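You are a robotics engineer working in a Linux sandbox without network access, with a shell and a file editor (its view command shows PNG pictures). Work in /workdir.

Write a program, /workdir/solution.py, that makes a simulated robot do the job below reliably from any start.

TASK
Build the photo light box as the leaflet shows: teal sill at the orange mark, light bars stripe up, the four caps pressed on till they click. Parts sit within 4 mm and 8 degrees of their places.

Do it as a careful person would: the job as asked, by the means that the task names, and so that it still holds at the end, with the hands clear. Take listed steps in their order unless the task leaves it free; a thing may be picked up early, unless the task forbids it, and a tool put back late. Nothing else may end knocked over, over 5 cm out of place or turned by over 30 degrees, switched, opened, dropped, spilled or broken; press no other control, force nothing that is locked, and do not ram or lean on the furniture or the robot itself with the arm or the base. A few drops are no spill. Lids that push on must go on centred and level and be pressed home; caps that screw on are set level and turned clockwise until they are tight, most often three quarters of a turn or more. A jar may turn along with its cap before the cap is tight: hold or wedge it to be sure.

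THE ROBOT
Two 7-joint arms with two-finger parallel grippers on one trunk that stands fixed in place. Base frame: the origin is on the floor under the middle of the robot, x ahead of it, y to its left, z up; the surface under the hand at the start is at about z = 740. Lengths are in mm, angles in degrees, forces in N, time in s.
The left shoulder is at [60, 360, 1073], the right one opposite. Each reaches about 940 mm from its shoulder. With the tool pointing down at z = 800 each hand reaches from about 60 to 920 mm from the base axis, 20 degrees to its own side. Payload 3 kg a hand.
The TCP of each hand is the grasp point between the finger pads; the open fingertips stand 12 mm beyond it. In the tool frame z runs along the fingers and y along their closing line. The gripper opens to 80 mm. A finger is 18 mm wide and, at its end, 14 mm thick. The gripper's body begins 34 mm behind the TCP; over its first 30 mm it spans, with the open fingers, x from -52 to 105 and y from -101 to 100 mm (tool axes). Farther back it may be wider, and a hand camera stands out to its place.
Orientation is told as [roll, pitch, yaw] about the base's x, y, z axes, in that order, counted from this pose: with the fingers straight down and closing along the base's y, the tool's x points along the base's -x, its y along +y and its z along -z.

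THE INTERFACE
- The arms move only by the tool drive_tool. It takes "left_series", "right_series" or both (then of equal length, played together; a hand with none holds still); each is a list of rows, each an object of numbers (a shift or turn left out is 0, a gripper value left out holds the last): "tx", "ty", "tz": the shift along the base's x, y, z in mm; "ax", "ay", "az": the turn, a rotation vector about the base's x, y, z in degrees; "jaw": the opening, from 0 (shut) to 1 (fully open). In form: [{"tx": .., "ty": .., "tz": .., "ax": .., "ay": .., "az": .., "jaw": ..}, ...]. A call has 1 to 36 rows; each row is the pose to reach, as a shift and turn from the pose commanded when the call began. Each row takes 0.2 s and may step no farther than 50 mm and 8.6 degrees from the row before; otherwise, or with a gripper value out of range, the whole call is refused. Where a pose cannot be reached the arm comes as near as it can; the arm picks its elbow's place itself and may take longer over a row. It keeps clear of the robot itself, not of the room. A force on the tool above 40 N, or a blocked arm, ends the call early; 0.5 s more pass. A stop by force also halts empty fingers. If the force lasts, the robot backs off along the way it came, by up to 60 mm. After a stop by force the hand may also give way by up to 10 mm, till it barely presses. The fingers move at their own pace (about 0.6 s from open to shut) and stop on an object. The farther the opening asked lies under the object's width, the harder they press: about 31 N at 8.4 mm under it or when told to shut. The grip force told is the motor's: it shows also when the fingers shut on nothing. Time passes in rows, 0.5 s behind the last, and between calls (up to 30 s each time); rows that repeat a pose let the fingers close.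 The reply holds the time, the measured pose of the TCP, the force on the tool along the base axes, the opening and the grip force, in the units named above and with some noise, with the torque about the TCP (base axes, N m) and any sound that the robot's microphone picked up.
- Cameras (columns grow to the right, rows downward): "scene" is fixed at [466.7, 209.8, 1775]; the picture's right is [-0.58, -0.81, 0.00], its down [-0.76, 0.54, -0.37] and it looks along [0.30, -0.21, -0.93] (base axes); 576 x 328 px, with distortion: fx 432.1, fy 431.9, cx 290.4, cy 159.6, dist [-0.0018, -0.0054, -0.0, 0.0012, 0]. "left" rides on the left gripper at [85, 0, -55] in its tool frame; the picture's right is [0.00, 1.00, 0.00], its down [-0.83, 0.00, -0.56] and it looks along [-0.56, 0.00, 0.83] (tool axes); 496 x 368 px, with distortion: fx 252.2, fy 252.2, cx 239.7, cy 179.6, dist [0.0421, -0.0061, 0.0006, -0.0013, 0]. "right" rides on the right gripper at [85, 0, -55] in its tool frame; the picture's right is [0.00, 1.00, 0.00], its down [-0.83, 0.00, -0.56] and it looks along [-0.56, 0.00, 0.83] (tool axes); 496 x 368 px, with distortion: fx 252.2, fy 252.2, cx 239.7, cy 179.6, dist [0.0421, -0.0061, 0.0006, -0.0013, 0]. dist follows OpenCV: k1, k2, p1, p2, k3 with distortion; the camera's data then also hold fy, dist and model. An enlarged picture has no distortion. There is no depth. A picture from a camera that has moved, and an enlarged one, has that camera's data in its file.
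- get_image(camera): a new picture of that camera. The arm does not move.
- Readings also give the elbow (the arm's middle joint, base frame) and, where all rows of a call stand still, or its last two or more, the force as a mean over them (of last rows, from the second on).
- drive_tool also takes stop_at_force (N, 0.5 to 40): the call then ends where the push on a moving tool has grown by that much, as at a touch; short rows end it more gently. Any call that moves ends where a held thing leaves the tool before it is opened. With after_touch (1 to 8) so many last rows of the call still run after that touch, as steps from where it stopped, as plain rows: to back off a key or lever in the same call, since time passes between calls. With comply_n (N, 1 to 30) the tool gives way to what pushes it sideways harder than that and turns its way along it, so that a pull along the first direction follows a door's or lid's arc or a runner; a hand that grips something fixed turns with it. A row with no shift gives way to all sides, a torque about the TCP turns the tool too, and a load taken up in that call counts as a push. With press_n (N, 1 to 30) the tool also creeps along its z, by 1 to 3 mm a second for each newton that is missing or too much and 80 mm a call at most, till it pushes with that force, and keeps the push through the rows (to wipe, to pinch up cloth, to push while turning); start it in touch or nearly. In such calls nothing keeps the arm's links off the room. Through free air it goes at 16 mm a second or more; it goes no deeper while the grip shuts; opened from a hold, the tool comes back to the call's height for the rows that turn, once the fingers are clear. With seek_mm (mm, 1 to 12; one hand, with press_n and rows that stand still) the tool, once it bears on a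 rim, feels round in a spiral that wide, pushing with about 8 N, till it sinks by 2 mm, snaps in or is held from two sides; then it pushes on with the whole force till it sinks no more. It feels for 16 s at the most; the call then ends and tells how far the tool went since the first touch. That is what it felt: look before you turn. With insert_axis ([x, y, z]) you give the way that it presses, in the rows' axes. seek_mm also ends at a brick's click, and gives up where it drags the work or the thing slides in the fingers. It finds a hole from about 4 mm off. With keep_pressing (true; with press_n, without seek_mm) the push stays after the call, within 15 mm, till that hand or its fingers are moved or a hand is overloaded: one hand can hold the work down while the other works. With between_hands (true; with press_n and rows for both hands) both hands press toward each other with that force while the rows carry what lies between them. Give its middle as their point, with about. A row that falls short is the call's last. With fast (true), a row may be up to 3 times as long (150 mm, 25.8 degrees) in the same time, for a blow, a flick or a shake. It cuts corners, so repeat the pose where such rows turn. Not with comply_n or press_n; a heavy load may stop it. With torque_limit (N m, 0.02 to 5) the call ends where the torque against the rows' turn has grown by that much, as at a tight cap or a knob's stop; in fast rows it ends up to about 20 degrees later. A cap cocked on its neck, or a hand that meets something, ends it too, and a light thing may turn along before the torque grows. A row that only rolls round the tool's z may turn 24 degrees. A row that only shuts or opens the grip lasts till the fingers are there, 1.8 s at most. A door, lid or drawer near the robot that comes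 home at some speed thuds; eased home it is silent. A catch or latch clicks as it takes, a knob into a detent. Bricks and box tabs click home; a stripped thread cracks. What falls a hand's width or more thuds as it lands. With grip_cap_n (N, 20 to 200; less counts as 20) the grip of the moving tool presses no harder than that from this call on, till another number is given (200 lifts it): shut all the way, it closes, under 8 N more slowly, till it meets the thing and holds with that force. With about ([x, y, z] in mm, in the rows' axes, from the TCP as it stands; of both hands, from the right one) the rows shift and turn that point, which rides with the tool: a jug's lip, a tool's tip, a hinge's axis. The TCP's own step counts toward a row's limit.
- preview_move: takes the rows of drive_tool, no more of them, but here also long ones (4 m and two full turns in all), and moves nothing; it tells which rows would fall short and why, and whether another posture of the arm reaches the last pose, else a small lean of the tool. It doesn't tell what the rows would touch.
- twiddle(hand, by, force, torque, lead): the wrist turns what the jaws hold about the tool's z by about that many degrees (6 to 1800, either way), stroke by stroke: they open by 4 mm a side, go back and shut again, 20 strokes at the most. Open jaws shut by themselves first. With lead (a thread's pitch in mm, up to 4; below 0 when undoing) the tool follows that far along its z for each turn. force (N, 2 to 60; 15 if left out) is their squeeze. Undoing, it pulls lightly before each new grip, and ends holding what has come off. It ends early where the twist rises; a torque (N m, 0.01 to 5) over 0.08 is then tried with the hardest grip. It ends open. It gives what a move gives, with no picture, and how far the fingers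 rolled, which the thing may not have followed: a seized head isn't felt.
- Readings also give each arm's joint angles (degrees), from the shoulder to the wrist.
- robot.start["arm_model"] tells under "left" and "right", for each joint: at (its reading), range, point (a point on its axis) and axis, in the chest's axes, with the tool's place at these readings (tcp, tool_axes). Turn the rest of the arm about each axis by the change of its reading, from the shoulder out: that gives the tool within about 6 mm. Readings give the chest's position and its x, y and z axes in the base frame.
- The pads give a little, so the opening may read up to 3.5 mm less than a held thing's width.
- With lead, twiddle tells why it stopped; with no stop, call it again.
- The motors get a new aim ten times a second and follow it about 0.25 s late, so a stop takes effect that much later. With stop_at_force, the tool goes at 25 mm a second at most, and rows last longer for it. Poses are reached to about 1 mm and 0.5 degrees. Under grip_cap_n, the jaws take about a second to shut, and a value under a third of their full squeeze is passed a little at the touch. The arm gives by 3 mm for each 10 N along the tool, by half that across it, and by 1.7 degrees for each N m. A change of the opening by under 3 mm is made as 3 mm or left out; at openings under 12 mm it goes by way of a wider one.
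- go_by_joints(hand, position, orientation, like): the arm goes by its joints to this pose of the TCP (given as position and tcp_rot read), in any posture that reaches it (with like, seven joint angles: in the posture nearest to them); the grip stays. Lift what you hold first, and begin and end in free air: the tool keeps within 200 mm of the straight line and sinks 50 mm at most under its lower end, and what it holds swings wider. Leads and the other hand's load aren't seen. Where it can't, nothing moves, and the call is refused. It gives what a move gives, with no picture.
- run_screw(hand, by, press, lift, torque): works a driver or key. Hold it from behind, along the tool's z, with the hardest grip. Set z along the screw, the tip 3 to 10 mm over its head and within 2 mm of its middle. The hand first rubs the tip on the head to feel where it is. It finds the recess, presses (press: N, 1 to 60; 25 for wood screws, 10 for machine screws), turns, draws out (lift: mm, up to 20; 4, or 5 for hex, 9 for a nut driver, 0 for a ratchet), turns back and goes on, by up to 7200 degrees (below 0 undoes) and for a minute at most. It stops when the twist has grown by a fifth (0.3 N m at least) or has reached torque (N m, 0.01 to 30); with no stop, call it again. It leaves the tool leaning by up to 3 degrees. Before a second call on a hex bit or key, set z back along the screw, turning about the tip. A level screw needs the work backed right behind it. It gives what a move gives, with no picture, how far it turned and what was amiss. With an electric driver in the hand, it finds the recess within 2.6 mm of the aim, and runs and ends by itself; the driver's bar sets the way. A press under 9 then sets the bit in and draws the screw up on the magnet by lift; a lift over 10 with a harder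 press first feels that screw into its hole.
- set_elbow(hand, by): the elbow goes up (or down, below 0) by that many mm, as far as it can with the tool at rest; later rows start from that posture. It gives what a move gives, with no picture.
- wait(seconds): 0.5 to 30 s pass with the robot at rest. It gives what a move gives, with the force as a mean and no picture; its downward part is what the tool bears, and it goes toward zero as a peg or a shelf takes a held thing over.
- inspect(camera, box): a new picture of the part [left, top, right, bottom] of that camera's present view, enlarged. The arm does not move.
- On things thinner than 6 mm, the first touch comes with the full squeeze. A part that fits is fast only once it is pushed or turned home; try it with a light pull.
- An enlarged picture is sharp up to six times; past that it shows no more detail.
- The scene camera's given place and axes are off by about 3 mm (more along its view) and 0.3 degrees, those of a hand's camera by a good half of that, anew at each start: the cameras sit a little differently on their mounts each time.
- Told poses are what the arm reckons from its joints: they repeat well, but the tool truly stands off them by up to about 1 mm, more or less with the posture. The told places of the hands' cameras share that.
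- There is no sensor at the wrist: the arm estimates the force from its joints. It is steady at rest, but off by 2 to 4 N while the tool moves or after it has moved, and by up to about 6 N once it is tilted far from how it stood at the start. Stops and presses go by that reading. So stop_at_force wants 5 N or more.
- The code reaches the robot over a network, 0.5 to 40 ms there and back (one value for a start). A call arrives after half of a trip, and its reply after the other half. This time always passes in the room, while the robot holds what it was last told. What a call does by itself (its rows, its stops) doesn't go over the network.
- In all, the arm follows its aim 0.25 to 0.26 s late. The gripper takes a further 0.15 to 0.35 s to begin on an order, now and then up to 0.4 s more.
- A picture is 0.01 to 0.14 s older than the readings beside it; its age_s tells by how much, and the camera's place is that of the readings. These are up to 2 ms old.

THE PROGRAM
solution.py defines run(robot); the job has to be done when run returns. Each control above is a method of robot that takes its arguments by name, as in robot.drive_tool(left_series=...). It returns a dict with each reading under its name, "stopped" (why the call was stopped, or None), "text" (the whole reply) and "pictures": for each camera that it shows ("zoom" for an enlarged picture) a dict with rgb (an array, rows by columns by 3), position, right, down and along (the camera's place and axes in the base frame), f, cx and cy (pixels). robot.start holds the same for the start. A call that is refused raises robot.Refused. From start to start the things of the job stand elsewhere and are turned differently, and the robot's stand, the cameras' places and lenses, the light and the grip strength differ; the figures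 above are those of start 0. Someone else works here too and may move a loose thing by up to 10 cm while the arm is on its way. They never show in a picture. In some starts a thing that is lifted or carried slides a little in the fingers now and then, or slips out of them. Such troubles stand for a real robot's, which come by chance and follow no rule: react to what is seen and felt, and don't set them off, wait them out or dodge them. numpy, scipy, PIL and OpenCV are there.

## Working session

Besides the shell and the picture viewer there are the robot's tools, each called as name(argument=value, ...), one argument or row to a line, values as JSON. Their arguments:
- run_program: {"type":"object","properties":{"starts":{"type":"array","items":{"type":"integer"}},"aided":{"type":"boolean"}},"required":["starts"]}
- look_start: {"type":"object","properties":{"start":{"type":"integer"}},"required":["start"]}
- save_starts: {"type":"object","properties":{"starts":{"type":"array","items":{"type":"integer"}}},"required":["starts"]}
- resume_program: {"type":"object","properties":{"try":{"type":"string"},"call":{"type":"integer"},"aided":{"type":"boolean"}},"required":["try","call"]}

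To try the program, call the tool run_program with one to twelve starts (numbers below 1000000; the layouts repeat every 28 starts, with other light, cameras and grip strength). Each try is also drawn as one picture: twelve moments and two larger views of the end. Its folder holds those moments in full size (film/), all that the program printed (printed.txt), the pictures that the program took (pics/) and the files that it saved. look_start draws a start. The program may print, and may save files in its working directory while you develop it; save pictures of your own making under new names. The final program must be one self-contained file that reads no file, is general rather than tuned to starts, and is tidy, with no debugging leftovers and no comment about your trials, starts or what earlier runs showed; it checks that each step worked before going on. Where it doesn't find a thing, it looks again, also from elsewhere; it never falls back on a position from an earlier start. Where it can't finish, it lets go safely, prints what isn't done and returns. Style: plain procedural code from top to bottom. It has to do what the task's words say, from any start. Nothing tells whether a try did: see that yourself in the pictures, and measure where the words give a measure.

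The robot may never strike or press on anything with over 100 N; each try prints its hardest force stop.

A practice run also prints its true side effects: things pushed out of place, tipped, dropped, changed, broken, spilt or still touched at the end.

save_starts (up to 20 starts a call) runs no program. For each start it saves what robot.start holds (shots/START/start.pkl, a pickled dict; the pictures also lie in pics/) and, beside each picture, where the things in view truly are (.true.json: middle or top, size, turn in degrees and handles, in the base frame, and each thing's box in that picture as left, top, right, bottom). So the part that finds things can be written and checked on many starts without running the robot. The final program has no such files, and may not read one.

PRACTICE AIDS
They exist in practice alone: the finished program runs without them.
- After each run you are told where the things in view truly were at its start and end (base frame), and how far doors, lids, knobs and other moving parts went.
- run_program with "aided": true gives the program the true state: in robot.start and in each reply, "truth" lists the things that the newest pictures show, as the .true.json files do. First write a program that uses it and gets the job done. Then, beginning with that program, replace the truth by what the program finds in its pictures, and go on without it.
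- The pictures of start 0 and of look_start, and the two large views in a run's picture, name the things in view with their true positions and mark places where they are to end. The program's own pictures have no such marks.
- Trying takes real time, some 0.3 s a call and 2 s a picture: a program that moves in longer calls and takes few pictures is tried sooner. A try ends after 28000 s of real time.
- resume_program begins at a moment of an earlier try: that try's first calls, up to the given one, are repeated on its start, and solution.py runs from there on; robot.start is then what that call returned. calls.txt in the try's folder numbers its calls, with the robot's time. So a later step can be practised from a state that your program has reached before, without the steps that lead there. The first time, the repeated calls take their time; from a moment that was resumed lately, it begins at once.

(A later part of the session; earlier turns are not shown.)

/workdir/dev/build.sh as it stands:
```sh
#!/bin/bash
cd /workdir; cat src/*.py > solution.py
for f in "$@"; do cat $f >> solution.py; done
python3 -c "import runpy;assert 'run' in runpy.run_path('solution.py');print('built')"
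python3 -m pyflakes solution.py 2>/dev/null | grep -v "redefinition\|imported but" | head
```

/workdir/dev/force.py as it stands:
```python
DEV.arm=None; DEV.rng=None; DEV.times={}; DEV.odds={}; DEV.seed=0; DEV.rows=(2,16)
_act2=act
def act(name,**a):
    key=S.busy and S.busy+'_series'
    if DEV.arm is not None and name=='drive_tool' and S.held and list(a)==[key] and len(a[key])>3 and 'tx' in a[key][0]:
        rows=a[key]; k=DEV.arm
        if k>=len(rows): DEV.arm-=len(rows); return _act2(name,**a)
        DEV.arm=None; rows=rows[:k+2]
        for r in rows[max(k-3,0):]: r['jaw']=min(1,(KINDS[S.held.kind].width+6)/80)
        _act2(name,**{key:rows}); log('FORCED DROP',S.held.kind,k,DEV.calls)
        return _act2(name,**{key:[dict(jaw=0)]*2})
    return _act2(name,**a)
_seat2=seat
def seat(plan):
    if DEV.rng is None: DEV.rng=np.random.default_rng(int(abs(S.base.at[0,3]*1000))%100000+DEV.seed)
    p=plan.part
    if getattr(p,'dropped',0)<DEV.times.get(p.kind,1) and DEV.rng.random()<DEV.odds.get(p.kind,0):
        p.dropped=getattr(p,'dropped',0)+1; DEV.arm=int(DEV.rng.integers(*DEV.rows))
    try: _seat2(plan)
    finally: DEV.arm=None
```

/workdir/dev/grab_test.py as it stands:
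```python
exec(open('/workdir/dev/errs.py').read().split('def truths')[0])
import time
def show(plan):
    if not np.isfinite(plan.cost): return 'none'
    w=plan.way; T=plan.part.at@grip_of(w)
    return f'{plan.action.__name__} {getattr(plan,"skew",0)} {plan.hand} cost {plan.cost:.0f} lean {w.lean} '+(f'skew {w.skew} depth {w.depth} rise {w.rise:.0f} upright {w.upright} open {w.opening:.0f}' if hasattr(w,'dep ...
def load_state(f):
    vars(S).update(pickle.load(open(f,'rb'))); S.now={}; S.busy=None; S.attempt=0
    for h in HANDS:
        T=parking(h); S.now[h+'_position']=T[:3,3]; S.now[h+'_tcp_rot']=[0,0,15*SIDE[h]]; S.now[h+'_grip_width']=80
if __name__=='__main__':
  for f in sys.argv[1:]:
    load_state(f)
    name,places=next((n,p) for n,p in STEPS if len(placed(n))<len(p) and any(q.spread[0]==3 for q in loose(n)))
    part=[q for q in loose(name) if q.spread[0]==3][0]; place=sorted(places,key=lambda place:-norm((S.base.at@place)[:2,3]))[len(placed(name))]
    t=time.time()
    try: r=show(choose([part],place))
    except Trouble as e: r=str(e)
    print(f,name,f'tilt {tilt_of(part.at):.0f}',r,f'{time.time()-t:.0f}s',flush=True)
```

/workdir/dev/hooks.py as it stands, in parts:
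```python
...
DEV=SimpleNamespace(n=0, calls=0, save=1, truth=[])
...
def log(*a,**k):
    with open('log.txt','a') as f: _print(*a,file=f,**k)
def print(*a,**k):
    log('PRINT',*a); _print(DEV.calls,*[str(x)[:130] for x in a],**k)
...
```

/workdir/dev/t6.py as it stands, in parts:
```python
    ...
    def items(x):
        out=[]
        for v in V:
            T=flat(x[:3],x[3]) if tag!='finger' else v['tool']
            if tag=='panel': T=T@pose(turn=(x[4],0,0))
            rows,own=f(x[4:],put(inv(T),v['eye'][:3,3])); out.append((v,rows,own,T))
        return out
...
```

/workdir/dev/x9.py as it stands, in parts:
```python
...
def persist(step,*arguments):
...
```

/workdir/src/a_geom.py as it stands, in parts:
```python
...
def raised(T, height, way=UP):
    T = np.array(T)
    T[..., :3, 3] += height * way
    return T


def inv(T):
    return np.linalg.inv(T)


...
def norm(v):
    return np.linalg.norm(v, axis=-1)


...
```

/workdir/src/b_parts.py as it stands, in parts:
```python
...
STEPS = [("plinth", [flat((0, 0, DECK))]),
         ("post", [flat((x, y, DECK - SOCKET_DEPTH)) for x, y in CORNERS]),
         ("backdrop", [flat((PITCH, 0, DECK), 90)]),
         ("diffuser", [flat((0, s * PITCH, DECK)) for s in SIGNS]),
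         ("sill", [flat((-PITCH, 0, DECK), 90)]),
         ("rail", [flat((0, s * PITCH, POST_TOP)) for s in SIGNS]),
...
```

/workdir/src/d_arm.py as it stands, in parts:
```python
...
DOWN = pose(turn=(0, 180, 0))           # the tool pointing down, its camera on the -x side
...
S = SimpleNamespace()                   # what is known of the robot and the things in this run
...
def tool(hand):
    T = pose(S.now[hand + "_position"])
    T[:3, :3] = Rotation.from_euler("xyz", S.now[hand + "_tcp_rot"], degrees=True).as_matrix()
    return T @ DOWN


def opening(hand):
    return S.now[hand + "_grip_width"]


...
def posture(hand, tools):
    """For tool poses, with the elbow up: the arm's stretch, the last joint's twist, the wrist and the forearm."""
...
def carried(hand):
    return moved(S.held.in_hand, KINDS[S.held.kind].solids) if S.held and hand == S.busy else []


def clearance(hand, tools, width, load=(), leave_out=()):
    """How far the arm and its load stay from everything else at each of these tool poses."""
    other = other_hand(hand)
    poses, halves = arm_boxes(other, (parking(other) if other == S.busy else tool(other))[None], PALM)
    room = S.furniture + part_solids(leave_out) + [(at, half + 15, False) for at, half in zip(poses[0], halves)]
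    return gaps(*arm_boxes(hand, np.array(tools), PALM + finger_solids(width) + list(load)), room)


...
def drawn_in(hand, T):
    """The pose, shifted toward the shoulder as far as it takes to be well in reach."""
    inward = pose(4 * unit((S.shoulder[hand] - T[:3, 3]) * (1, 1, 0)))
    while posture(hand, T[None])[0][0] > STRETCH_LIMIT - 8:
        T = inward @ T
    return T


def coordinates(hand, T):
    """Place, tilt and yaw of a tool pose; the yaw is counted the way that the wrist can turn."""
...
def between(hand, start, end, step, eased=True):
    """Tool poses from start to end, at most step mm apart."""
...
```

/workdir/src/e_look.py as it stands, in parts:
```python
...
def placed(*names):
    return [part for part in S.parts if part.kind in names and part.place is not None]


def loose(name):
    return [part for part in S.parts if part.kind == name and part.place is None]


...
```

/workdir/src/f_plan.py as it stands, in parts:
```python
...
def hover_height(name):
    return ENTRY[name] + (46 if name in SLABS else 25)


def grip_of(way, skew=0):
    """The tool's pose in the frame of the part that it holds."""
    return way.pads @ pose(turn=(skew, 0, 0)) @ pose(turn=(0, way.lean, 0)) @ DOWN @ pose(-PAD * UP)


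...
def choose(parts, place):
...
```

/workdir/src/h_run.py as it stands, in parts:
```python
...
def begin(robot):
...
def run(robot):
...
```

View /workdir/runs/037_start145/film.png

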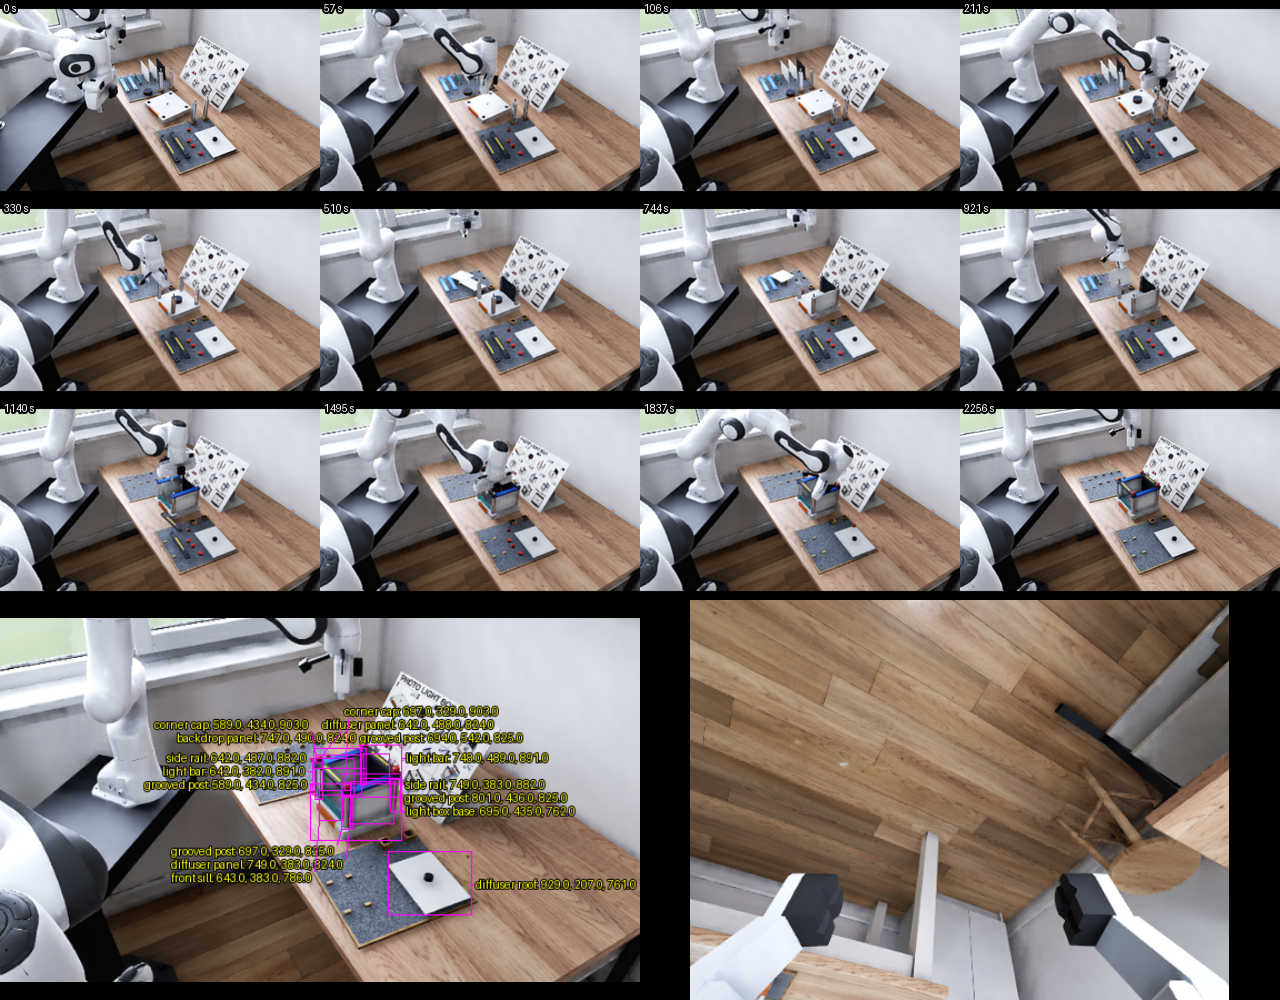

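```bash
cd /workdir && ls runs/037_start145/state_13*; tail -12 runs/037_start145/log.txt | cut -c1-160; tail -14 runs/037_start145/joints.txt | cut -c1-150; grep -n "" runs/037_start140/log.txt | sed -n '/FOUND rail/,/checkpoint rail/p' | cut -c1-150|head -30; awk '$1>=915 && $1<=934' runs/037_start140/joints.txt | cut -c1-150; cat dev/drag_test.py
```

```text
runs/037_start145/state_1306.pkl
runs/037_start145/state_1337.pkl
runs/037_start145/state_1372.pkl
  fit366 measure_in_hand sup 0.98 at [929.84 208.87 778.74] d [0.04 0.04 2.08] [0.   0.01 0.03]
  fit367 measure_in_hand sup 0.98 at [929.84 208.87 778.73] d [0.05 0.04 8.07] [0.   0.01 0.03]
PRINT again 1362 the left hand has no free way
PRINT again 1364 the left hand has no free way
PRINT again 1366 the left hand has no free way
PRINT again 1368 the left hand has no free way
PRINT again 1370 the left hand has no free way
PRINT again 1372 the left hand has no free way
PRINT GAVE UP ('roof',) 1372
== checkpoint gave up call 1372 t 2232.6
PRINT Stopped, as the left hand has no free way. Not yet in place: roof.
  STOP 1374 stopped in row 20 (left hand): the force on the tool changed by as much as was asked
1366 drive_tool [927.9, 208.8, 884.8] [0.0, 50.1, 174.5] [2.9, 65.1, 5.7, 61.8, -46.9, 4.4, -137.3] [-0.6, 2.6, -3.4] 21.1
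1367 wait [927.9, 208.6, 884.9] [0.0, 50.1, 174.5] [2.9, 65.1, 5.7, 61.8, -46.9, 4.3, -137.3] [-0.8, 2.5, -3.5] 21.1
1368 drive_tool [927.6, 209.1, 925.2] [0.1, 50.1, 174.5] [1.3, 60.3, 8.5, 65.1, -46.6, 6.6, -139.2] [-2.0, 2.4, -3.0] 21.1
1369 wait [927.5, 208.9, 924.9] [0.0, 50.1, 174.5] [1.3, 60.3, 8.5, 65.1, -46.6, 6.5, -139.2] [-2.1, 2.5, -2.9] 21.1
1370 drive_tool [928.0, 208.7, 965.0] [0.1, 50.1, 174.6] [-0.4, 56.4, 11.8, 66.9, -45.6, 9.5, -141.9] [-0.6, 2.8, -4.0] 21.1
1371 wait [927.9, 208.4, 964.9] [0.0, 50.1, 174.5] [-0.4, 56.4, 11.8, 66.9, -45.6, 9.5, -141.9] [-0.6, 2.7, -4.1] 21.1
1372 drive_tool [927.5, 209.2, 1005.1] [0.1, 50.1, 174.6] [-2.2, 52.8, 15.0, 68.2, -44.2, 12.6, -144.7] [-0.2, 0.5, -1.2] 21.1
1373 drive_tool [927.6, 207.4, 810.0] [0.2, 50.0, 174.6] [5.1, 76.2, 2.2, 52.4, -44.5, 2.0, -137.0] [-0.7, 1.7, 1.4] 21.1
1374 drive_tool [928.1, 207.9, 775.2] [0.1, 50.0, 174.5] [5.0, 83.5, 3.4, 44.3, -43.3, 2.9, -139.4] [-1.4, 1.3, 0.3] 21.1
1375 drive_tool [927.3, 207.5, 775.0] [0.1, 50.0, 174.6] [5.1, 83.1, 2.9, 45.0, -43.5, 2.6, -138.8] [-2.0, 1.6, -0.6] 36.0
1376 drive_tool [927.8, 207.7, 844.4] [0.4, 49.7, 174.8] [4.1, 70.6, 3.9, 57.6, -45.4, 3.0, -137.3] [-2.4, 1.2, -0.3] 36.0
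1377 drive_tool [719.7, 419.3, 1073.7] [10.2, -11.3, -46.8] [-15.5, 12.5, 10.6, 106.6, 0.4, 46.1, -51.5] [0.7, -0.2, -1.2] 36.0
1378 drive_tool [629.9, 512.5, 1073.2] [-0.2, 0.1, 14.8] [-16.7, 7.1, 1.7, 109.1, 0.0, 63.8, -0.2] [-2.4, 0.5, -1.0] 36.0
1379 drive_tool [630.3, -512.6, 1073.1] [0.2, 0.1, -15.0] [3.1, 7.6, -19.0, 109.0, 2.9, 63.9, -2.0] [-1.3, 1.8, 0.7] 79.9
295:FOUND rail [668.71 138.41 751.7 ] tilt 0 41s ('err', array([-0.29, -0.59, -0.3 ]), 0)
296:== checkpoint found rail call 885 t 1311.1
297:PLAN rail left 2.0 0 [-15.   0.  10.] 0 0
298:  fit193 measure sup 0.91 at [667.97 277.14 755.17] d [-1.64 -0.78  0.56] [-0.   -0.27 -0.02]
299:  fit194 measure sup 0.94 at [667.84 276.99 755.74] d [ 0.17 -0.12  0.57] [-0. -0. -0.]
300:  fit195 measure sup 0.89 at [667.88 277.04 755.68] d [ 0.11 -0.09  0.51] [-0.    0.    0.01]
301:  fit196 measure_in_hand sup 0.86 at [668.27 277.36 785.25] d [0.   0.09 0.09] [ 0.02 -0.2  -0.02]
302:  fit197 measure_in_hand sup 0.87 at [668.33 277.6  784.73] d [0.08 0.06 1.76] [ 0.01 -0.42  0.04]
303:  fit198 measure_in_hand sup 0.87 at [668.34 277.6  784.65] d [0.05 0.03 7.69] [ 0.01 -0.48  0.05]
304:  fit199 measure sup 0.70 at [603.05  65.7  745.96] d [-0.27 -0.37 -0.31] [-0.16  0.24 -0.02]
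305:  fit200 measure sup 0.83 at [750.9   45.73 746.37] d [-0.02  0.53  0.13] [ 0.18  0.07 -0.05]
306:  fit201 measure_in_hand sup 0.92 at [677.16  55.94 930.19] d [-0.09  0.05 -0.11] [ 0.03 -0.1  -0.04]
307:  fit202 measure_in_hand sup 0.94 at [677.09  56.01 929.52] d [-0.12  0.02  1.35] [ 0.03 -0.18  0.05]
308:  fit203 measure_in_hand sup 0.94 at [677.1   56.01 929.48] d [-0.1   0.02  7.31] [ 0.03 -0.19  0.06]
309:   lowered [-74.22  -0.03  -0.44  75.78   0.32  -0.26] [1.1, -1.3, 5.0]
310:  fit204 measure sup 0.92 at [676.79  56.14 877.03] d [-0.33 -0.12 -0.83] [-0.04 -0.84  0.21]
311:== checkpoint rail call 914 t 1354.7
915 drive_tool [661.9, 58.8, 958.2] [0.1, -0.2, -7.7] [14.5, 28.7, 14.1, 96.3, -8.3, 55.9, 23.9] [1.6, 1.5, 0.1] 36.4
916 drive_tool [601.3, 145.1, 958.5] [14.8, 38.4, -176.3] [4.3, 13.2, 8.0, 125.2, -112.6, -3.7, -56.2] [3.0, -0.5, -0.4] 36.4
917 drive_tool [594.7, 154.8, 823.8] [-0.1, 45.1, 160.4] [-12.4, 31.0, 29.6, 123.4, -158.5, 17.3, -35.3] [1.7, -1.6, 0.2] 36.4
919 drive_tool [624.8, 155.1, 784.6] [0.1, 44.6, 160.0] [-11.2, 40.0, 27.5, 115.5, -160.1, 17.2, -37.8] [2.7, -1.8, 0.8] 36.4
920 drive_tool [623.5, 155.1, 764.9] [0.1, 44.6, 160.0] [-11.2, 42.7, 27.5, 114.9, -161.6, 19.0, -37.5] [2.1, -0.8, -0.1] 36.4
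922 drive_tool [623.4, 155.2, 765.1] [0.0, 44.6, 160.0] [-11.2, 42.7, 27.5, 114.9, -161.5, 19.0, -37.5] [1.7, -1.4, -0.5] 21.2
923 drive_tool [623.8, 155.3, 794.3] [0.1, 44.5, 160.0] [-11.2, 38.5, 27.5, 116.0, -159.3, 16.2, -38.0] [2.8, -2.2, -1.0] 21.2
925 wait [623.9, 155.3, 794.4] [0.1, 44.5, 160.0] [-11.2, 38.5, 27.5, 116.0, -159.3, 16.3, -38.0] [3.0, -2.3, -1.1] 21.2
926 drive_tool [623.5, 155.0, 834.6] [0.1, 44.5, 160.0] [-11.0, 32.8, 27.3, 117.3, -156.1, 12.3, -38.8] [3.3, -0.4, -0.1] 21.2
927 wait [623.6, 155.1, 834.6] [0.1, 44.5, 160.0] [-11.0, 32.8, 27.3, 117.3, -156.1, 12.3, -38.8] [3.3, -0.4, -0.1] 21.2
928 drive_tool [623.5, 155.0, 874.7] [0.1, 44.5, 160.0] [-12.8, 27.8, 28.6, 118.3, -150.3, 8.5, -43.6] [3.9, -2.4, -1.0] 21.2
929 wait [623.6, 155.1, 874.6] [0.1, 44.5, 160.0] [-12.8, 27.9, 28.6, 118.3, -150.3, 8.5, -43.6] [3.9, -2.5, -0.9] 21.2
930 drive_tool [624.5, 154.5, 895.8] [7.3, -43.8, -30.2] [8.0, 23.0, 9.6, 115.4, -164.3, 2.5, -207.9] [2.2, 0.1, 0.7] 21.2
931 drive_tool [624.3, 154.1, 895.7] [7.3, -43.7, -30.2] [8.3, 23.0, 9.4, 115.3, -164.1, 2.3, -208.0] [2.5, -0.4, -0.7] 21.2
932 wait [624.3, 154.1, 895.8] [7.2, -43.7, -30.1] [8.2, 23.0, 9.4, 115.3, -164.1, 2.3, -208.0] [2.6, -0.3, -0.8] 21.2
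933 drive_tool [623.8, 153.8, 928.9] [43.9, -7.0, -102.7] [-59.3, 56.7, 76.8, 129.7, -121.8, 35.7, -1.8] [0.9, -0.9, -1.5] 21.2
934 drive_tool [624.2, 154.3, 936.8] [7.9, -43.6, -31.0] [-63.6, 74.6, 83.9, 132.2, -124.1, 50.1, 59.2] [3.0, -2.0, -0.4] 21.2
exec(open('/workdir/dev/grab_test.py').read().split("if __name__")[0])
for f in sys.argv[1:]:
    load_state(f)
    name,places=next((n,p) for n,p in STEPS if len(placed(n))<len(p) and any(q.spread[0]==3 for q in loose(n)))
    part=[q for q in loose(name) if q.spread[0]==3][0]; part.lost=False; place=sorted(places,key=lambda place:-norm((S.base.at@place)[:2,3]))[-1]
    t=time.time()
    try:
        p=choose([part],place); r=f'drag {p.hand} by {p.by} open {p.opening} tilt {180-tilt_of(p.tool):.0f} cost {p.cost:.1f}' if p.action is drag else show(p)
    except Trouble as e: r=str(e)
    print(f[-28:],name,f'tilt {tilt_of(part.at):.0f}',r,f'{time.time()-t:.0f}s',flush=True)
```

```bash
cd /workdir && sed -n 1,30p dev/grab_test.py; grep -n PLAN runs/037_start145/log.txt | tail -1; grep -n PLAN runs/037_start140/log.txt | sed -n 8,14p
```

```text
exec(open('/workdir/dev/errs.py').read().split('def truths')[0])
import time
def show(plan):
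    if not np.isfinite(plan.cost): return 'none'
    w=plan.way; T=plan.part.at@grip_of(w)
    return f'{plan.action.__name__} {getattr(plan,"skew",0)} {plan.hand} cost {plan.cost:.0f} lean {w.lean} '+(f'skew {w.skew} depth {w.depth} rise {w.rise:.0f} upright {w.upright} open {w.opening:.0f}' if hasattr(w,'depth') else '')+f' tooltilt {180-tilt_of(T):.0f}'
def load_state(f):
    vars(S).update(pickle.load(open(f,'rb'))); S.now={}; S.busy=None; S.attempt=0
    for h in HANDS:
        T=parking(h); S.now[h+'_position']=T[:3,3]; S.now[h+'_tcp_rot']=[0,0,15*SIDE[h]]; S.now[h+'_grip_width']=80
if __name__=='__main__':
  for f in sys.argv[1:]:
    load_state(f)
    name,places=next((n,p) for n,p in STEPS if len(placed(n))<len(p) and any(q.spread[0]==3 for q in loose(n)))
    part=[q for q in loose(name) if q.spread[0]==3][0]; place=sorted(places,key=lambda place:-norm((S.base.at@place)[:2,3]))[len(placed(name))]
    t=time.time()
    try: r=show(choose([part],place))
    except Trouble as e: r=str(e)
    print(f,name,f'tilt {tilt_of(part.at):.0f}',r,f'{time.time()-t:.0f}s',flush=True)
552:PLAN roof left 25.7 50 [ 0.    0.   24.13] 0 0
154:PLAN diffuser left 0.2 0 [ 0.  0. 95.] 0 0
175:PLAN diffuser left 33.0 0 [-15.   0.  99.] -4 0
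266:PLAN sill left 17.3 10 [-30.   0.  23.] 0 30
284:PLAN rail left 2.5 0 [ 0.  0. 10.] 0 0
297:PLAN rail left 2.0 0 [-15.   0.  10.] 0 0
312:PLAN rail left 24.8 45 [45.    0.   14.14] 0 0
333:PLAN bar right 2.3 0 [0. 0. 5.] 0 0
```

```bash
cd /workdir && head -12 dev/errs.py | cut -c1-160; cat > /tmp/r1.py <<'E'
exec(open('/workdir/dev/grab_test.py').read().split("if __name__")[0])
def set_tool(hand,T,w):
    S.now[hand+'_position']=T[:3,3]; S.now[hand+'_tcp_rot']=Rotation.from_matrix((T@DOWN)[:3,:3]).as_euler('xyz',degrees=True); S.now[hand+'_grip_width']=w
def explain(hand,goal):
    start,width,load=tool(hand),opening(hand),carried(hand)
    print('coords',coordinates(hand,start),coordinates(hand,goal),'ends',clearance(hand,[start,goal],width,load))
    for height in np.arange(max(start[2,3],goal[2,3]),1200,60):
        over=[drawn_in(hand,raised(T,height-T[2,3])) for T in (start,goal)]
        poses=[start]
        for stop in over+[goal]: poses+=between(hand,poses[-1],stop,12,eased=False)
        poses=np.array(poses); sp,tw,_,_=posture(hand,poses); c=clearance(hand,poses,width,load)
        print(round(height),'clear',c.min().round(),c.argmin(),len(c),'span',sp.max().round(),'twist',tw.min().round(),tw.max().round(),over[0][:3,3],over[1][:3,3])
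for f,name in (('runs/037_start145/state_1337.pkl','roof'),('runs/037_start140/state_914.pkl','rail')):
    load_state(f)
    place=[p for p in dict(STEPS)[name] if not any(norm((q.place-p)[:3,3])<1 for q in placed(name))][0]
    plan=choose(loose(name),place); print(show(plan)); part=plan.part; hand=plan.hand
    T=raised(part.at@plan.pick_turn@grip_of(plan.way,plan.skew),30); part.in_hand=inv(grip_of(plan.way)); S.held=part; S.busy=hand; set_tool(hand,T,21)
    explain(hand,drawn_in(hand,raised(S.base.at@plan.place,hover_height(name))@inv(part.in_hand)))
E
OMP_NUM_THREADS=1 python3 /tmp/r1.py
```

```text
import sys,glob,pickle,re,ast,numpy as np
sys.path.insert(0,'/workdir')
exec(''.join(open(f).read() for f in sorted(glob.glob('/workdir/src/*.py'))))
np.set_printoptions(precision=1,suppress=True,linewidth=200)
NAME=dict(base='light box base',plinth='show plinth',post='grooved post',backdrop='backdrop panel',diffuser='diffuser panel',sill='front sill',rail='side rail',
CZ=dict(base=22,plinth=11,post=79.5,backdrop=52.5,diffuser=52.5,sill=14,rail=4,bar=5,cap=7,roof=13)
def truths(run):
    out={}
    for l in open(run+'/truth.txt'):
        m=re.match(r'(\d+) fit(\d+) \S+ held (\w+): (.*)',l)
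        th=[]
        for t in m[4].split('; '):
fetch 0 left cost 26 lean 50  tooltilt 50
coords [ 931.2  205.1  804.8   -4.   -49.8 -184.6] [693.8 435.8 947.9   0.7 -50.  180.9] ends [ 9.8 15.9]
948 clear -31.0 47 61 span 701.0 twist -136.0 122.0 [931.2 205.1 947.9] [693.8 435.8 947.9]
1008 clear -7.0 85 91 span 701.0 twist -171.0 122.0 [ 931.2  205.1 1007.9] [ 693.8  435.8 1007.9]
1068 clear -7.0 90 96 span 701.0 twist -156.0 122.0 [ 931.2  205.1 1067.9] [ 693.8  435.8 1067.9]
1128 clear -4.0 94 101 span 701.0 twist -140.0 122.0 [ 931.2  205.1 1127.9] [ 693.8  435.8 1127.9]
1188 clear 3.0 98 106 span 701.0 twist -139.0 122.0 [ 931.2  205.1 1187.9] [ 693.8  435.8 1187.9]
fetch 0 left cost 25 lean 45  tooltilt 45
coords [624.2 154.4 794.1 -15.4 -42.3 160.4] [ 609.2  -85.9  946.1   -6.1  -44.6 -187.8] ends [ 6.7 24.3]
946 clear -30.0 13 68 span 535.0 twist -178.0 174.0 [624.2 154.4 946.1] [609.2 -85.9 946.1]
1006 clear -16.0 15 72 span 535.0 twist -160.0 45.0 [ 624.2  154.4 1006.1] [ 609.2  -85.9 1006.1]
1066 clear -15.0 11 78 span 537.0 twist -138.0 53.0 [ 624.2  154.4 1066.1] [ 609.2  -85.9 1066.1]
1126 clear -15.0 11 83 span 548.0 twist -147.0 80.0 [ 624.2  154.4 1126.1] [ 609.2  -85.9 1126.1]
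1186 clear -15.0 11 88 span 565.0 twist -135.0 104.0 [ 624.2  154.4 1186.1] [ 609.2  -85.9 1186.1]
```

```bash
cd /workdir && cat > dev/x14.py <<'E'
DEV.save=0
def job(robot):
    begin(robot); persist(park_both)
    for rows in ([dict(az=90),dict(az=170),dict(az=170,tx=20)],[dict(az=-90),dict(az=-170),dict(az=110),dict(az=110,tx=20)],[dict(tx=200),dict(tx=400),dict(tx=0)],[dict(tx=20)]):
        t=time.time(); r=robot.preview_move(left_series=rows); log({k:v for k,v in r.items()},time.time()-t)
    log(robot.start['arm_model']['left'])
E
dev/build.sh dev/hooks.py dev/x14.py
```

```text
built
```

run_program(
  starts=[5],
  aided=true,
)

```text
start 5: the program ran to its end; ended at 4 s after 6 calls; force stops 0; side effects: none; picture: runs/038_start5/film.png
truly, at the start (base frame, mm): light box base middle [649.0, 391.0, 762.0], turned -40.0 degrees; show plinth middle [500.0, 494.0, 759.0], turned -51.0 degrees; grooved post middle [623.0, 580.0, 827.0], turned -51.0 degrees; grooved post middle [863.0, 352.0, 827.0], turned -50.0 degrees; grooved post middle [569.0, 535.0, 827.0], turned -51.0 degrees; grooved post middle [810.0, 307.0, 827.0], turned -50.0 degrees; backdrop panel middle [518.0, 710.0, 800.0], turned -51.0 degrees; diffuser panel middle [476.0, 675.0, 800.0], turned -51.0 degrees; diffuser panel middle [434.0, 640.0, 800.0], turned -51.0 degrees; front sill middle [393.0, 607.0, 762.0], turned -51.0 degrees; side rail middle [370.0, 560.0, 760.0], turned -51.0 degrees; light bar middle [777.0, 132.0, 761.0], turned -50.0 degrees; side rail middle [330.0, 527.0, 760.0], turned -51.0 degrees; light bar middle [737.0, 99.0, 761.0], turned -50.0 degrees; diffuser roof middle [932.0, 205.0, 761.0], turned -50.0 degrees; corner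 cap middle [798.0, 246.0, 755.0], turned -46.0 degrees
truly, at the end (base frame, mm): light box base middle [649.0, 391.0, 762.0], turned -40.0 degrees; show plinth middle [500.0, 494.0, 759.0], turned -51.0 degrees; grooved post middle [623.0, 580.0, 827.0], turned -51.0 degrees; grooved post middle [863.0, 352.0, 827.0], turned -50.0 degrees; grooved post middle [569.0, 535.0, 827.0], turned -51.0 degrees; grooved post middle [810.0, 307.0, 827.0], turned -50.0 degrees; backdrop panel middle [518.0, 710.0, 800.0], turned -51.0 degrees; diffuser panel middle [476.0, 675.0, 800.0], turned -51.0 degrees; diffuser panel middle [434.0, 640.0, 800.0], turned -51.0 degrees; front sill middle [393.0, 607.0, 762.0], turned -51.0 degrees; side rail middle [370.0, 560.0, 760.0], turned -51.0 degrees; light bar middle [777.0, 132.0, 761.0], turned -50.0 degrees; side rail middle [330.0, 527.0, 760.0], turned -51.0 degrees; light bar middle [737.0, 99.0, 761.0], turned -50.0 degrees; diffuser roof middle [932.0, 205.0, 761.0], turned -50.0 degrees; corner cap middle [798.0, 246.0, 755.0], turned -46.0 degrees
```

```bash
cd /workdir && cat runs/038_start5/log.txt | cut -c1-1200; cat runs/038_start5/calls.txt | cut -c1-100
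```

```text
{'stopped': None, 'text': 'left hand would fall short: row 2, 3 (row 2: joint 7 at its end (1 is at the shoulder); short by 0.0 mm and 8.0 degrees; another posture of the arm reaches the last pose)', 'left hand would fall short': 'row 2, 3 (row 2: joint 7 at its end (1 is at the shoulder); short by 0.0 mm and 8.0 degrees; another posture of the arm reaches the last pose)', 'truth': [{'name': 'light box base', 'centre': [649.0, 391.0, 762.0], 'size': [190.0, 190.0, 44.0], 'yaw': -40.0, 'tilt': 0, 'foot_top_z': [740.0, 784.0]}, {'name': 'show plinth', 'centre': [500.0, 494.0, 759.0], 'size': [54.0, 54.0, 22.0], 'yaw': -51.0, 'tilt': 0, 'foot_top_z': [748.0, 770.0]}, {'name': 'grooved post', 'centre': [623.0, 580.0, 827.0], 'size': [18.0, 18.0, 159.0], 'yaw': -51.0, 'tilt': 0, 'foot_top_z': [748.0, 907.0]}, {'name': 'grooved post', 'centre': [863.0, 352.0, 827.0], 'size': [18.0, 18.0, 159.0], 'yaw': -50.0, 'tilt': 0, 'foot_top_z': [748.0, 907.0]}, {'name': 'grooved post', 'centre': [569.0, 535.0, 827.0], 'size': [18.0, 18.0, 159.0], 'yaw': -51.0, 'tilt': 0, 'foot_top_z': [748.0, 907.0]}, {'name': 'grooved post', 'centre': [810.0, 307.0, 827.0], 'size': [18.0, 18.0, 159.0], 'yaw': -50.
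{'stopped': None, 'text': 'every row is in reach', 'every row is in reach': '', 'truth': [{'name': 'light box base', 'centre': [649.0, 391.0, 762.0], 'size': [190.0, 190.0, 44.0], 'yaw': -40.0, 'tilt': 0, 'foot_top_z': [740.0, 784.0]}, {'name': 'show plinth', 'centre': [500.0, 494.0, 759.0], 'size': [54.0, 54.0, 22.0], 'yaw': -51.0, 'tilt': 0, 'foot_top_z': [748.0, 770.0]}, {'name': 'grooved post', 'centre': [623.0, 580.0, 827.0], 'size': [18.0, 18.0, 159.0], 'yaw': -51.0, 'tilt': 0, 'foot_top_z': [748.0, 907.0]}, {'name': 'grooved post', 'centre': [863.0, 352.0, 827.0], 'size': [18.0, 18.0, 159.0], 'yaw': -50.0, 'tilt': 0, 'foot_top_z': [748.0, 907.0]}, {'name': 'grooved post', 'centre': [569.0, 535.0, 827.0], 'size': [18.0, 18.0, 159.0], 'yaw': -51.0, 'tilt': 0, 'foot_top_z': [748.0, 907.0]}, {'name': 'grooved post', 'centre': [810.0, 307.0, 827.0], 'size': [18.0, 18.0, 159.0], 'yaw': -50.0, 'tilt': 0, 'foot_top_z': [748.0, 907.0]}, {'name': 'backdrop panel', 'centre': [518.0, 710.0, 800.0], 'size': [139.0, 3.0, 105.0], 'yaw': -51.0, 'tilt': 3, 'foot_top_z': [748.0, 853.0]}, {'name': 'diffuser panel', 'centre': [476.0, 675.0, 800.0], 'size': [139.0, 3.0, 105.0], 'yaw': -51.0, 'ti
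{'stopped': None, 'text': 'left hand would fall short: row 1, 2, 3 (row 1: the arm is stretched; short by 8.0 mm and 0.0 degrees; another posture of the arm reaches the last pose)', 'left hand would fall short': 'row 1, 2, 3 (row 1: the arm is stretched; short by 8.0 mm and 0.0 degrees; another posture of the arm reaches the last pose)', 'truth': [{'name': 'light box base', 'centre': [649.0, 391.0, 762.0], 'size': [190.0, 190.0, 44.0], 'yaw': -40.0, 'tilt': 0, 'foot_top_z': [740.0, 784.0]}, {'name': 'show plinth', 'centre': [500.0, 494.0, 759.0], 'size': [54.0, 54.0, 22.0], 'yaw': -51.0, 'tilt': 0, 'foot_top_z': [748.0, 770.0]}, {'name': 'grooved post', 'centre': [623.0, 580.0, 827.0], 'size': [18.0, 18.0, 159.0], 'yaw': -51.0, 'tilt': 0, 'foot_top_z': [748.0, 907.0]}, {'name': 'grooved post', 'centre': [863.0, 352.0, 827.0], 'size': [18.0, 18.0, 159.0], 'yaw': -50.0, 'tilt': 0, 'foot_top_z': [748.0, 907.0]}, {'name': 'grooved post', 'centre': [569.0, 535.0, 827.0], 'size': [18.0, 18.0, 159.0], 'yaw': -51.0, 'tilt': 0, 'foot_top_z': [748.0, 907.0]}, {'name': 'grooved post', 'centre': [810.0, 307.0, 827.0], 'size': [18.0, 18.0, 159.0], 'yaw': -50.0, 'tilt': 0, 'foot_top_z': [748.0, 
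{'stopped': None, 'text': 'every row is in reach', 'every row is in reach': '', 'truth': [{'name': 'light box base', 'centre': [649.0, 391.0, 762.0], 'size': [190.0, 190.0, 44.0], 'yaw': -40.0, 'tilt': 0, 'foot_top_z': [740.0, 784.0]}, {'name': 'show plinth', 'centre': [500.0, 494.0, 759.0], 'size': [54.0, 54.0, 22.0], 'yaw': -51.0, 'tilt': 0, 'foot_top_z': [748.0, 770.0]}, {'name': 'grooved post', 'centre': [623.0, 580.0, 827.0], 'size': [18.0, 18.0, 159.0], 'yaw': -51.0, 'tilt': 0, 'foot_top_z': [748.0, 907.0]}, {'name': 'grooved post', 'centre': [863.0, 352.0, 827.0], 'size': [18.0, 18.0, 159.0], 'yaw': -50.0, 'tilt': 0, 'foot_top_z': [748.0, 907.0]}, {'name': 'grooved post', 'centre': [569.0, 535.0, 827.0], 'size': [18.0, 18.0, 159.0], 'yaw': -51.0, 'tilt': 0, 'foot_top_z': [748.0, 907.0]}, {'name': 'grooved post', 'centre': [810.0, 307.0, 827.0], 'size': [18.0, 18.0, 159.0], 'yaw': -50.0, 'tilt': 0, 'foot_top_z': [748.0, 907.0]}, {'name': 'backdrop panel', 'centre': [518.0, 710.0, 800.0], 'size': [139.0, 3.0, 105.0], 'yaw': -51.0, 'tilt': 3, 'foot_top_z': [748.0, 853.0]}, {'name': 'diffuser panel', 'centre': [476.0, 675.0, 800.0], 'size': [139.0, 3.0, 105.0], 'yaw': -51.0, 'ti
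{'at': [-31.09, -27.74, 1.15, 150.26, 0.6, 57.47, -30.43], 'range': [[-164.0, 164.0], [-99.0, 99.0], [-164.0, 164.0], [6.0, 174.0], [-164.0, 164.0], [-33.0, 179.0], [-209.0, 119.0]], 'point': [[60.0, 360.0, 0.0], [60.0, 360.0, 0.0], [-66.0, 284.0, 279.7], [-2.6, 320.3, 318.1], [315.3, 505.9, 181.2], [315.3, 505.9, 181.2], [391.2, 550.5, 74.2]], 'axis': [[0.0, 0.0, -1.0], [-0.5164, 0.8563, 0.0], [0.3986, 0.2404, -0.8851], [-0.5012, 0.8653, 0.0093], [-0.7271, -0.4269, 0.5376], [-0.5061, 0.8625, 0.0005], [0.0001, -0.0004, 1.0]], 'slides': [False, False, False, False, False, False, False], 'tcp': [391.2, 550.6, -25.8], 'tool_axes': [[-1.0, 0.0004, 0.0001], [0.0004, 1.0, 0.0004], [-0.0001, 0.0004, -1.0]]}
1 2.3 s drive_tool
2 4.3 s drive_tool
3 4.3 s preview_move
4 4.3 s preview_move
5 4.4 s preview_move
6 4.4 s preview_move
```

```bash
cd /workdir && grep -n "" runs/037_start142/log.txt | sed -n '/FORCED DROP roof/,$p' | cut -c1-150; tail -9 runs/037_start142/truth.txt | sed -e 's/\(light box base\|grooved post\|show plinth\|backdrop panel\|diffuser panel\|front sill\|side rail\|light bar\|corner cap\)[^;]*;\?//g' | cut -c1-150
```

```text
396:FORCED DROP roof 19 748
397:PRINT again 749 the roof slipped out of the fingers
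398:== checkpoint lost roof call 752 t 1105.7
399:FOUND roof [ 686.32 -248.97  769.39] tilt 8 18s ('err', array([ 0.32,  0.03, -0.61]), 8)
400:== checkpoint found roof call 777 t 1131.4
401:  fit300 measure sup 0.90 at [ 639.38 -154.71  876.54] d [-0.    0.14  0.16] [-0.01 -0.15  0.22]
402:  fit301 measure sup 0.97 at [642.73  -2.87 875.26] d [ 0.    0.2  -1.17] [-0.1   0.03 -0.26]
403:  fit302 measure sup 0.90 at [564.83 -77.9  885.28] d [-0.05 -0.15 -0.81] [ 0.14 -0.16 -0.04]
404:  fit303 measure sup 0.90 at [714.82 -80.87 885.56] d [-0.18 -0.95 -0.84] [-0.08 -0.29  0.17]
405:PLAN roof right 0.2 0 [ 0.  0. 20.] 0 0
406:  fit304 measure sup 0.87 at [ 686.15 -246.57  756.53] d [-0.65 -0.22 -0.07] [-0.13 -0.22 -0.05]
407:  fit305 measure sup 0.71 at [ 686.16 -247.23  756.85] d [0.68 0.04 0.41] [0.11 0.2  0.04]
408:  fit306 measure sup 0.76 at [ 686.1  -247.21  756.81] d [ 0.66 -0.03  0.36] [0.12 0.16 0.03]
409:  fit307 measure_in_hand sup 0.53 at [ 685.86 -246.84  786.16] d [ 0.45  0.21 -0.1 ] [ 0.06 -0.31  0.05]
410:  fit308 measure_in_hand sup 0.53 at [ 685.91 -246.88  786.19] d [0.17 0.21 1.91] [0.03 0.11 0.07]
411:  fit309 measure_in_hand sup 0.53 at [ 686.   -246.9   786.24] d [-0.64  0.05  7.91] [-0.09  0.08  0.06]
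412:  fit310 measure_in_hand sup 0.23 at [640.26 -79.32 920.82] d [ 0.34  0.02 -0.46] [-0.04 -0.01  0.09]
413:  fit311 measure_in_hand sup 0.30 at [639.34 -81.55 915.77] d [ 1.49 -0.13 -3.57] [-0.28 -3.07  0.27]
414:  fit312 measure_in_hand sup 0.33 at [639.83 -81.7  910.88] d [ 1.36  0.26 -2.47] [ 0.12 -3.46  0.1 ]
415:  STOP 815 stopped in row 16 (right hand): the force on the tool changed by as much as was asked
416:   lowered [-84.75  -0.75   2.25  83.25  -0.15   2.5 ] [-0.8, -1.3, 1.9]
417:  fit313 measure sup 0.38 at [639.14 -78.86 885.29] d [ 0.46 -0.44  4.5 ] [-0.75  1.02  0.15]
418:  fit314 measure sup 0.41 at [639.19 -78.17 885.25] d [-0.28 -0.31  4.45] [-1.    0.87  0.2 ]
419:== checkpoint roof call 822 t 1181.4
420:PRINT The light box is built.
791 fit300 tNone held None:               diffuser roof [686.0, -249.0, 770.0] -96.0 8; 
794 fit304 tNone held None:               diffuser roof [686.0, -249.0, 770.0] -96.0 8; 
797 fit305 tNone held None:               diffuser roof [686.0, -249.0, 770.0] -96.0 8; 
800 fit307 tNone held roof:               diffuser roof [686.0, -248.0, 799.0] -96.0 8; 
801 fit307 tNone held roof:               diffuser roof [686.0, -248.0, 799.0] -96.0 8; 
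803 fit310 tNone held roof:               diffuser roof [639.0, -81.0, 935.0] -94.0 26; 
804 fit310 tNone held roof:               diffuser roof [639.0, -81.0, 935.0] -94.0 26; 
819 fit313 tNone held None:               diffuser roof [639.0, -78.0, 906.0] -96.0 10; 
822 fit314 tNone held None:               diffuser roof [639.0, -78.0, 906.0] -96.0 10; 
```

```bash
cd /workdir && cat > dev/sups.py <<'E'
import glob,re,sys,collections,numpy as np
ih=collections.defaultdict(list); ip=collections.defaultdict(list)
for d in sorted(sum([glob.glob(f'/workdir/runs/{r}_*') for r in sys.argv[1:]],[])):
    L=open(d+'/log.txt').read().split('\n'); run=[]; last=None; after=[]
    for l in L:
        m=re.match(r'\s*fit\d+ (\w+) sup (\S+) at \[.*?\] d \[(.*?)\] \[(.*?)\]',l)
        if m and m[1]=='measure_in_hand': run.append(float(m[2])); continue
        if run: last=max(run); run=[]
        if 'lowered' in l: after=[]
        elif m and m[1]=='measure': after.append((float(m[2]),np.array(m[3].split(),float),np.array(m[4].split(),float)))
        m=re.match(r'== checkpoint (\w+) call',l)
        if m and after:
            ih[m[1]].append((last or 1,d[-12:])); ip[m[1]].append((after[-1][0],len(after),abs(after[-1][1]).max(),abs(after[-1][2][:2]).max(),d[-12:]))
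for k in ih:
    a=sorted(ih[k]); print(k,len(a),'in hand',[x[0] for x in a[:6]],'median',a[len(a)//2][0])
    a=sorted(ip[k]); print('    placed sup',[x[0] for x in a[:6]],'median',a[len(a)//2][0],'second looks',sum(x[1]>1 for x in a),'shift',sorted([x[2] for x in a])[-5:],'tilt',sorted([x[3] for x in a])[-4:])
E
python3 dev/sups.py 022 023 028 029 031 036 037 | sed 's/np.float64//g; s/[()]//g'
```

```text
Traceback (most recent call last):
  File "/workdir/dev/sups.py", line 4, in <module>
    L=open(d+'/log.txt').read().split('\n'); run=[]; last=None; after=[]
      ~~~~^^^^^^^^^^^^^^
FileNotFoundError: [Errno 2] No such file or directory: '/workdir/runs/023_start0/log.txt'
```

```bash
cd /workdir && python3 dev/sups.py 022 028 029 031 036 037 | sed 's/np.float64//g; s/[()]//g'
```

```text
plinth 41 in hand [0.55, 0.58, 0.6, 0.62, 0.66, 0.71] median 0.91
    placed sup [0.64, 0.69, 0.7, 0.71, 0.74, 0.76] median 0.82 second looks 0 shift [0.76, 0.81, 0.84, 1.01, 1.41] tilt [0.19, 0.21, 0.23, 0.24]
post 160 in hand [0.58, 0.61, 0.61, 0.62, 0.62, 0.62] median 0.73
    placed sup [0.77, 0.78, 0.78, 0.79, 0.79, 0.79] median 0.88 second looks 0 shift [1.29, 1.36, 1.44, 1.48, 2.57] tilt [0.45, 0.52, 0.56, 0.7]
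backdrop 30 in hand [0.7, 0.72, 0.75, 0.77, 0.87, 0.89] median 0.92
    placed sup [0.61, 0.62, 0.67, 0.7, 0.7, 0.7] median 0.8 second looks 6 shift [2.63, 3.03, 3.3, 3.38, 3.43] tilt [1.33, 1.36, 1.42, 1.54]
diffuser 63 in hand [0.68, 0.68, 0.69, 0.69, 0.69, 0.71] median 0.83
    placed sup [0.54, 0.55, 0.65, 0.69, 0.72, 0.72] median 0.93 second looks 1 shift [2.66, 2.7, 2.77, 3.31, 3.81] tilt [0.65, 0.75, 0.76, 0.89]
sill 29 in hand [0.81, 0.86, 0.86, 0.86, 0.86, 0.88] median 0.91
    placed sup [0.76, 0.77, 0.79, 0.8, 0.81, 0.82] median 0.89 second looks 0 shift [0.92, 0.99, 1.02, 1.06, 1.27] tilt [0.09, 0.11, 0.13, 0.45]
rail 55 in hand [0.8, 0.81, 0.81, 0.82, 0.82, 0.83] median 0.89
    placed sup [0.78, 0.82, 0.86, 0.86, 0.86, 0.87] median 0.93 second looks 0 shift [2.02, 2.11, 2.16, 2.17, 2.27] tilt [1.16, 1.2, 1.21, 1.28]
bar 49 in hand [0.72, 0.73, 0.75, 0.76, 0.76, 0.77] median 0.85
    placed sup [0.85, 0.86, 0.87, 0.87, 0.88, 0.88] median 0.91 second looks 0 shift [0.88, 0.89, 0.95, 1.08, 1.25] tilt [0.3, 0.31, 0.34, 0.4]
cap 92 in hand [0.62, 0.64, 0.64, 0.64, 0.65, 0.66] median 0.75
    placed sup [0.85, 0.89, 0.89, 0.9, 0.91, 0.91] median 0.95 second looks 0 shift [1.48, 1.5, 1.59, 1.64, 2.76] tilt [0.38, 0.39, 0.43, 0.44]
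roof 22 in hand [0.53, 0.53, 0.57, 0.59, 0.62, 0.62] median 0.66
    placed sup [0.41, 0.86, 0.88, 0.91, 0.91, 0.91] median 0.93 second looks 1 shift [1.06, 1.11, 1.14, 1.26, 4.45] tilt [0.2, 0.23, 0.29, 1.0]
```

```bash
cd /workdir && grep -n "between(\|follow(\|route(\|coordinates(" src/*.py dev/hooks.py dev/force.py | cut -c1-170
```

```text
src/d_arm.py:125:def coordinates(hand, T):
src/d_arm.py:134:def between(hand, start, end, step, eased=True):
src/d_arm.py:136:    a, b = coordinates(hand, start), coordinates(hand, end)
src/d_arm.py:162:    return drive(hand, between(hand, start, pose(by) @ start, step, eased=False), **options)
src/d_arm.py:173:def follow(hand, stops, step):
src/d_arm.py:177:        poses += between(hand, poses[-1], stop, step) + [stop]
src/d_arm.py:185:def route(hand, goal):
src/d_arm.py:197:            poses += between(hand, poses[-1], stop, 12, eased=False)
src/d_arm.py:224:    follow(hand, route(hand, parking(hand)), 42)
src/d_arm.py:236:    follow(hand, route(hand, goal), 30 if S.held else 42)
src/d_arm.py:251:        if drive(hand, between(hand, now, step, 10, eased=False) + [step]):
src/g_build.py:86:    follow(hand, [raised(goal, 45, out), raised(goal, 20, out)], 20)
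src/g_build.py:162:    follow(hand, [raised(plan.tool, 12)], 15)
src/g_build.py:166:        drive(hand, [low] * 2 + between(hand, low, pose(plan.by) @ low, 6, eased=False))
src/g_build.py:183:        follow(hand, [spot @ reach], 8)
src/g_build.py:222:    follow(taker, [max((part.at @ grip @ pose((0, 45 * s, -80)) for s in SIGNS), key=lambda T: T[2, 3] - T[0, 3])], 42)
src/g_build.py:227:    follow(taker, [part.at @ grip @ pose(-45 * UP)], 20)
src/g_build.py:228:    if not drive(taker, between(taker, tool(taker), part.at @ grip, 5), stop_at_force=14):
```

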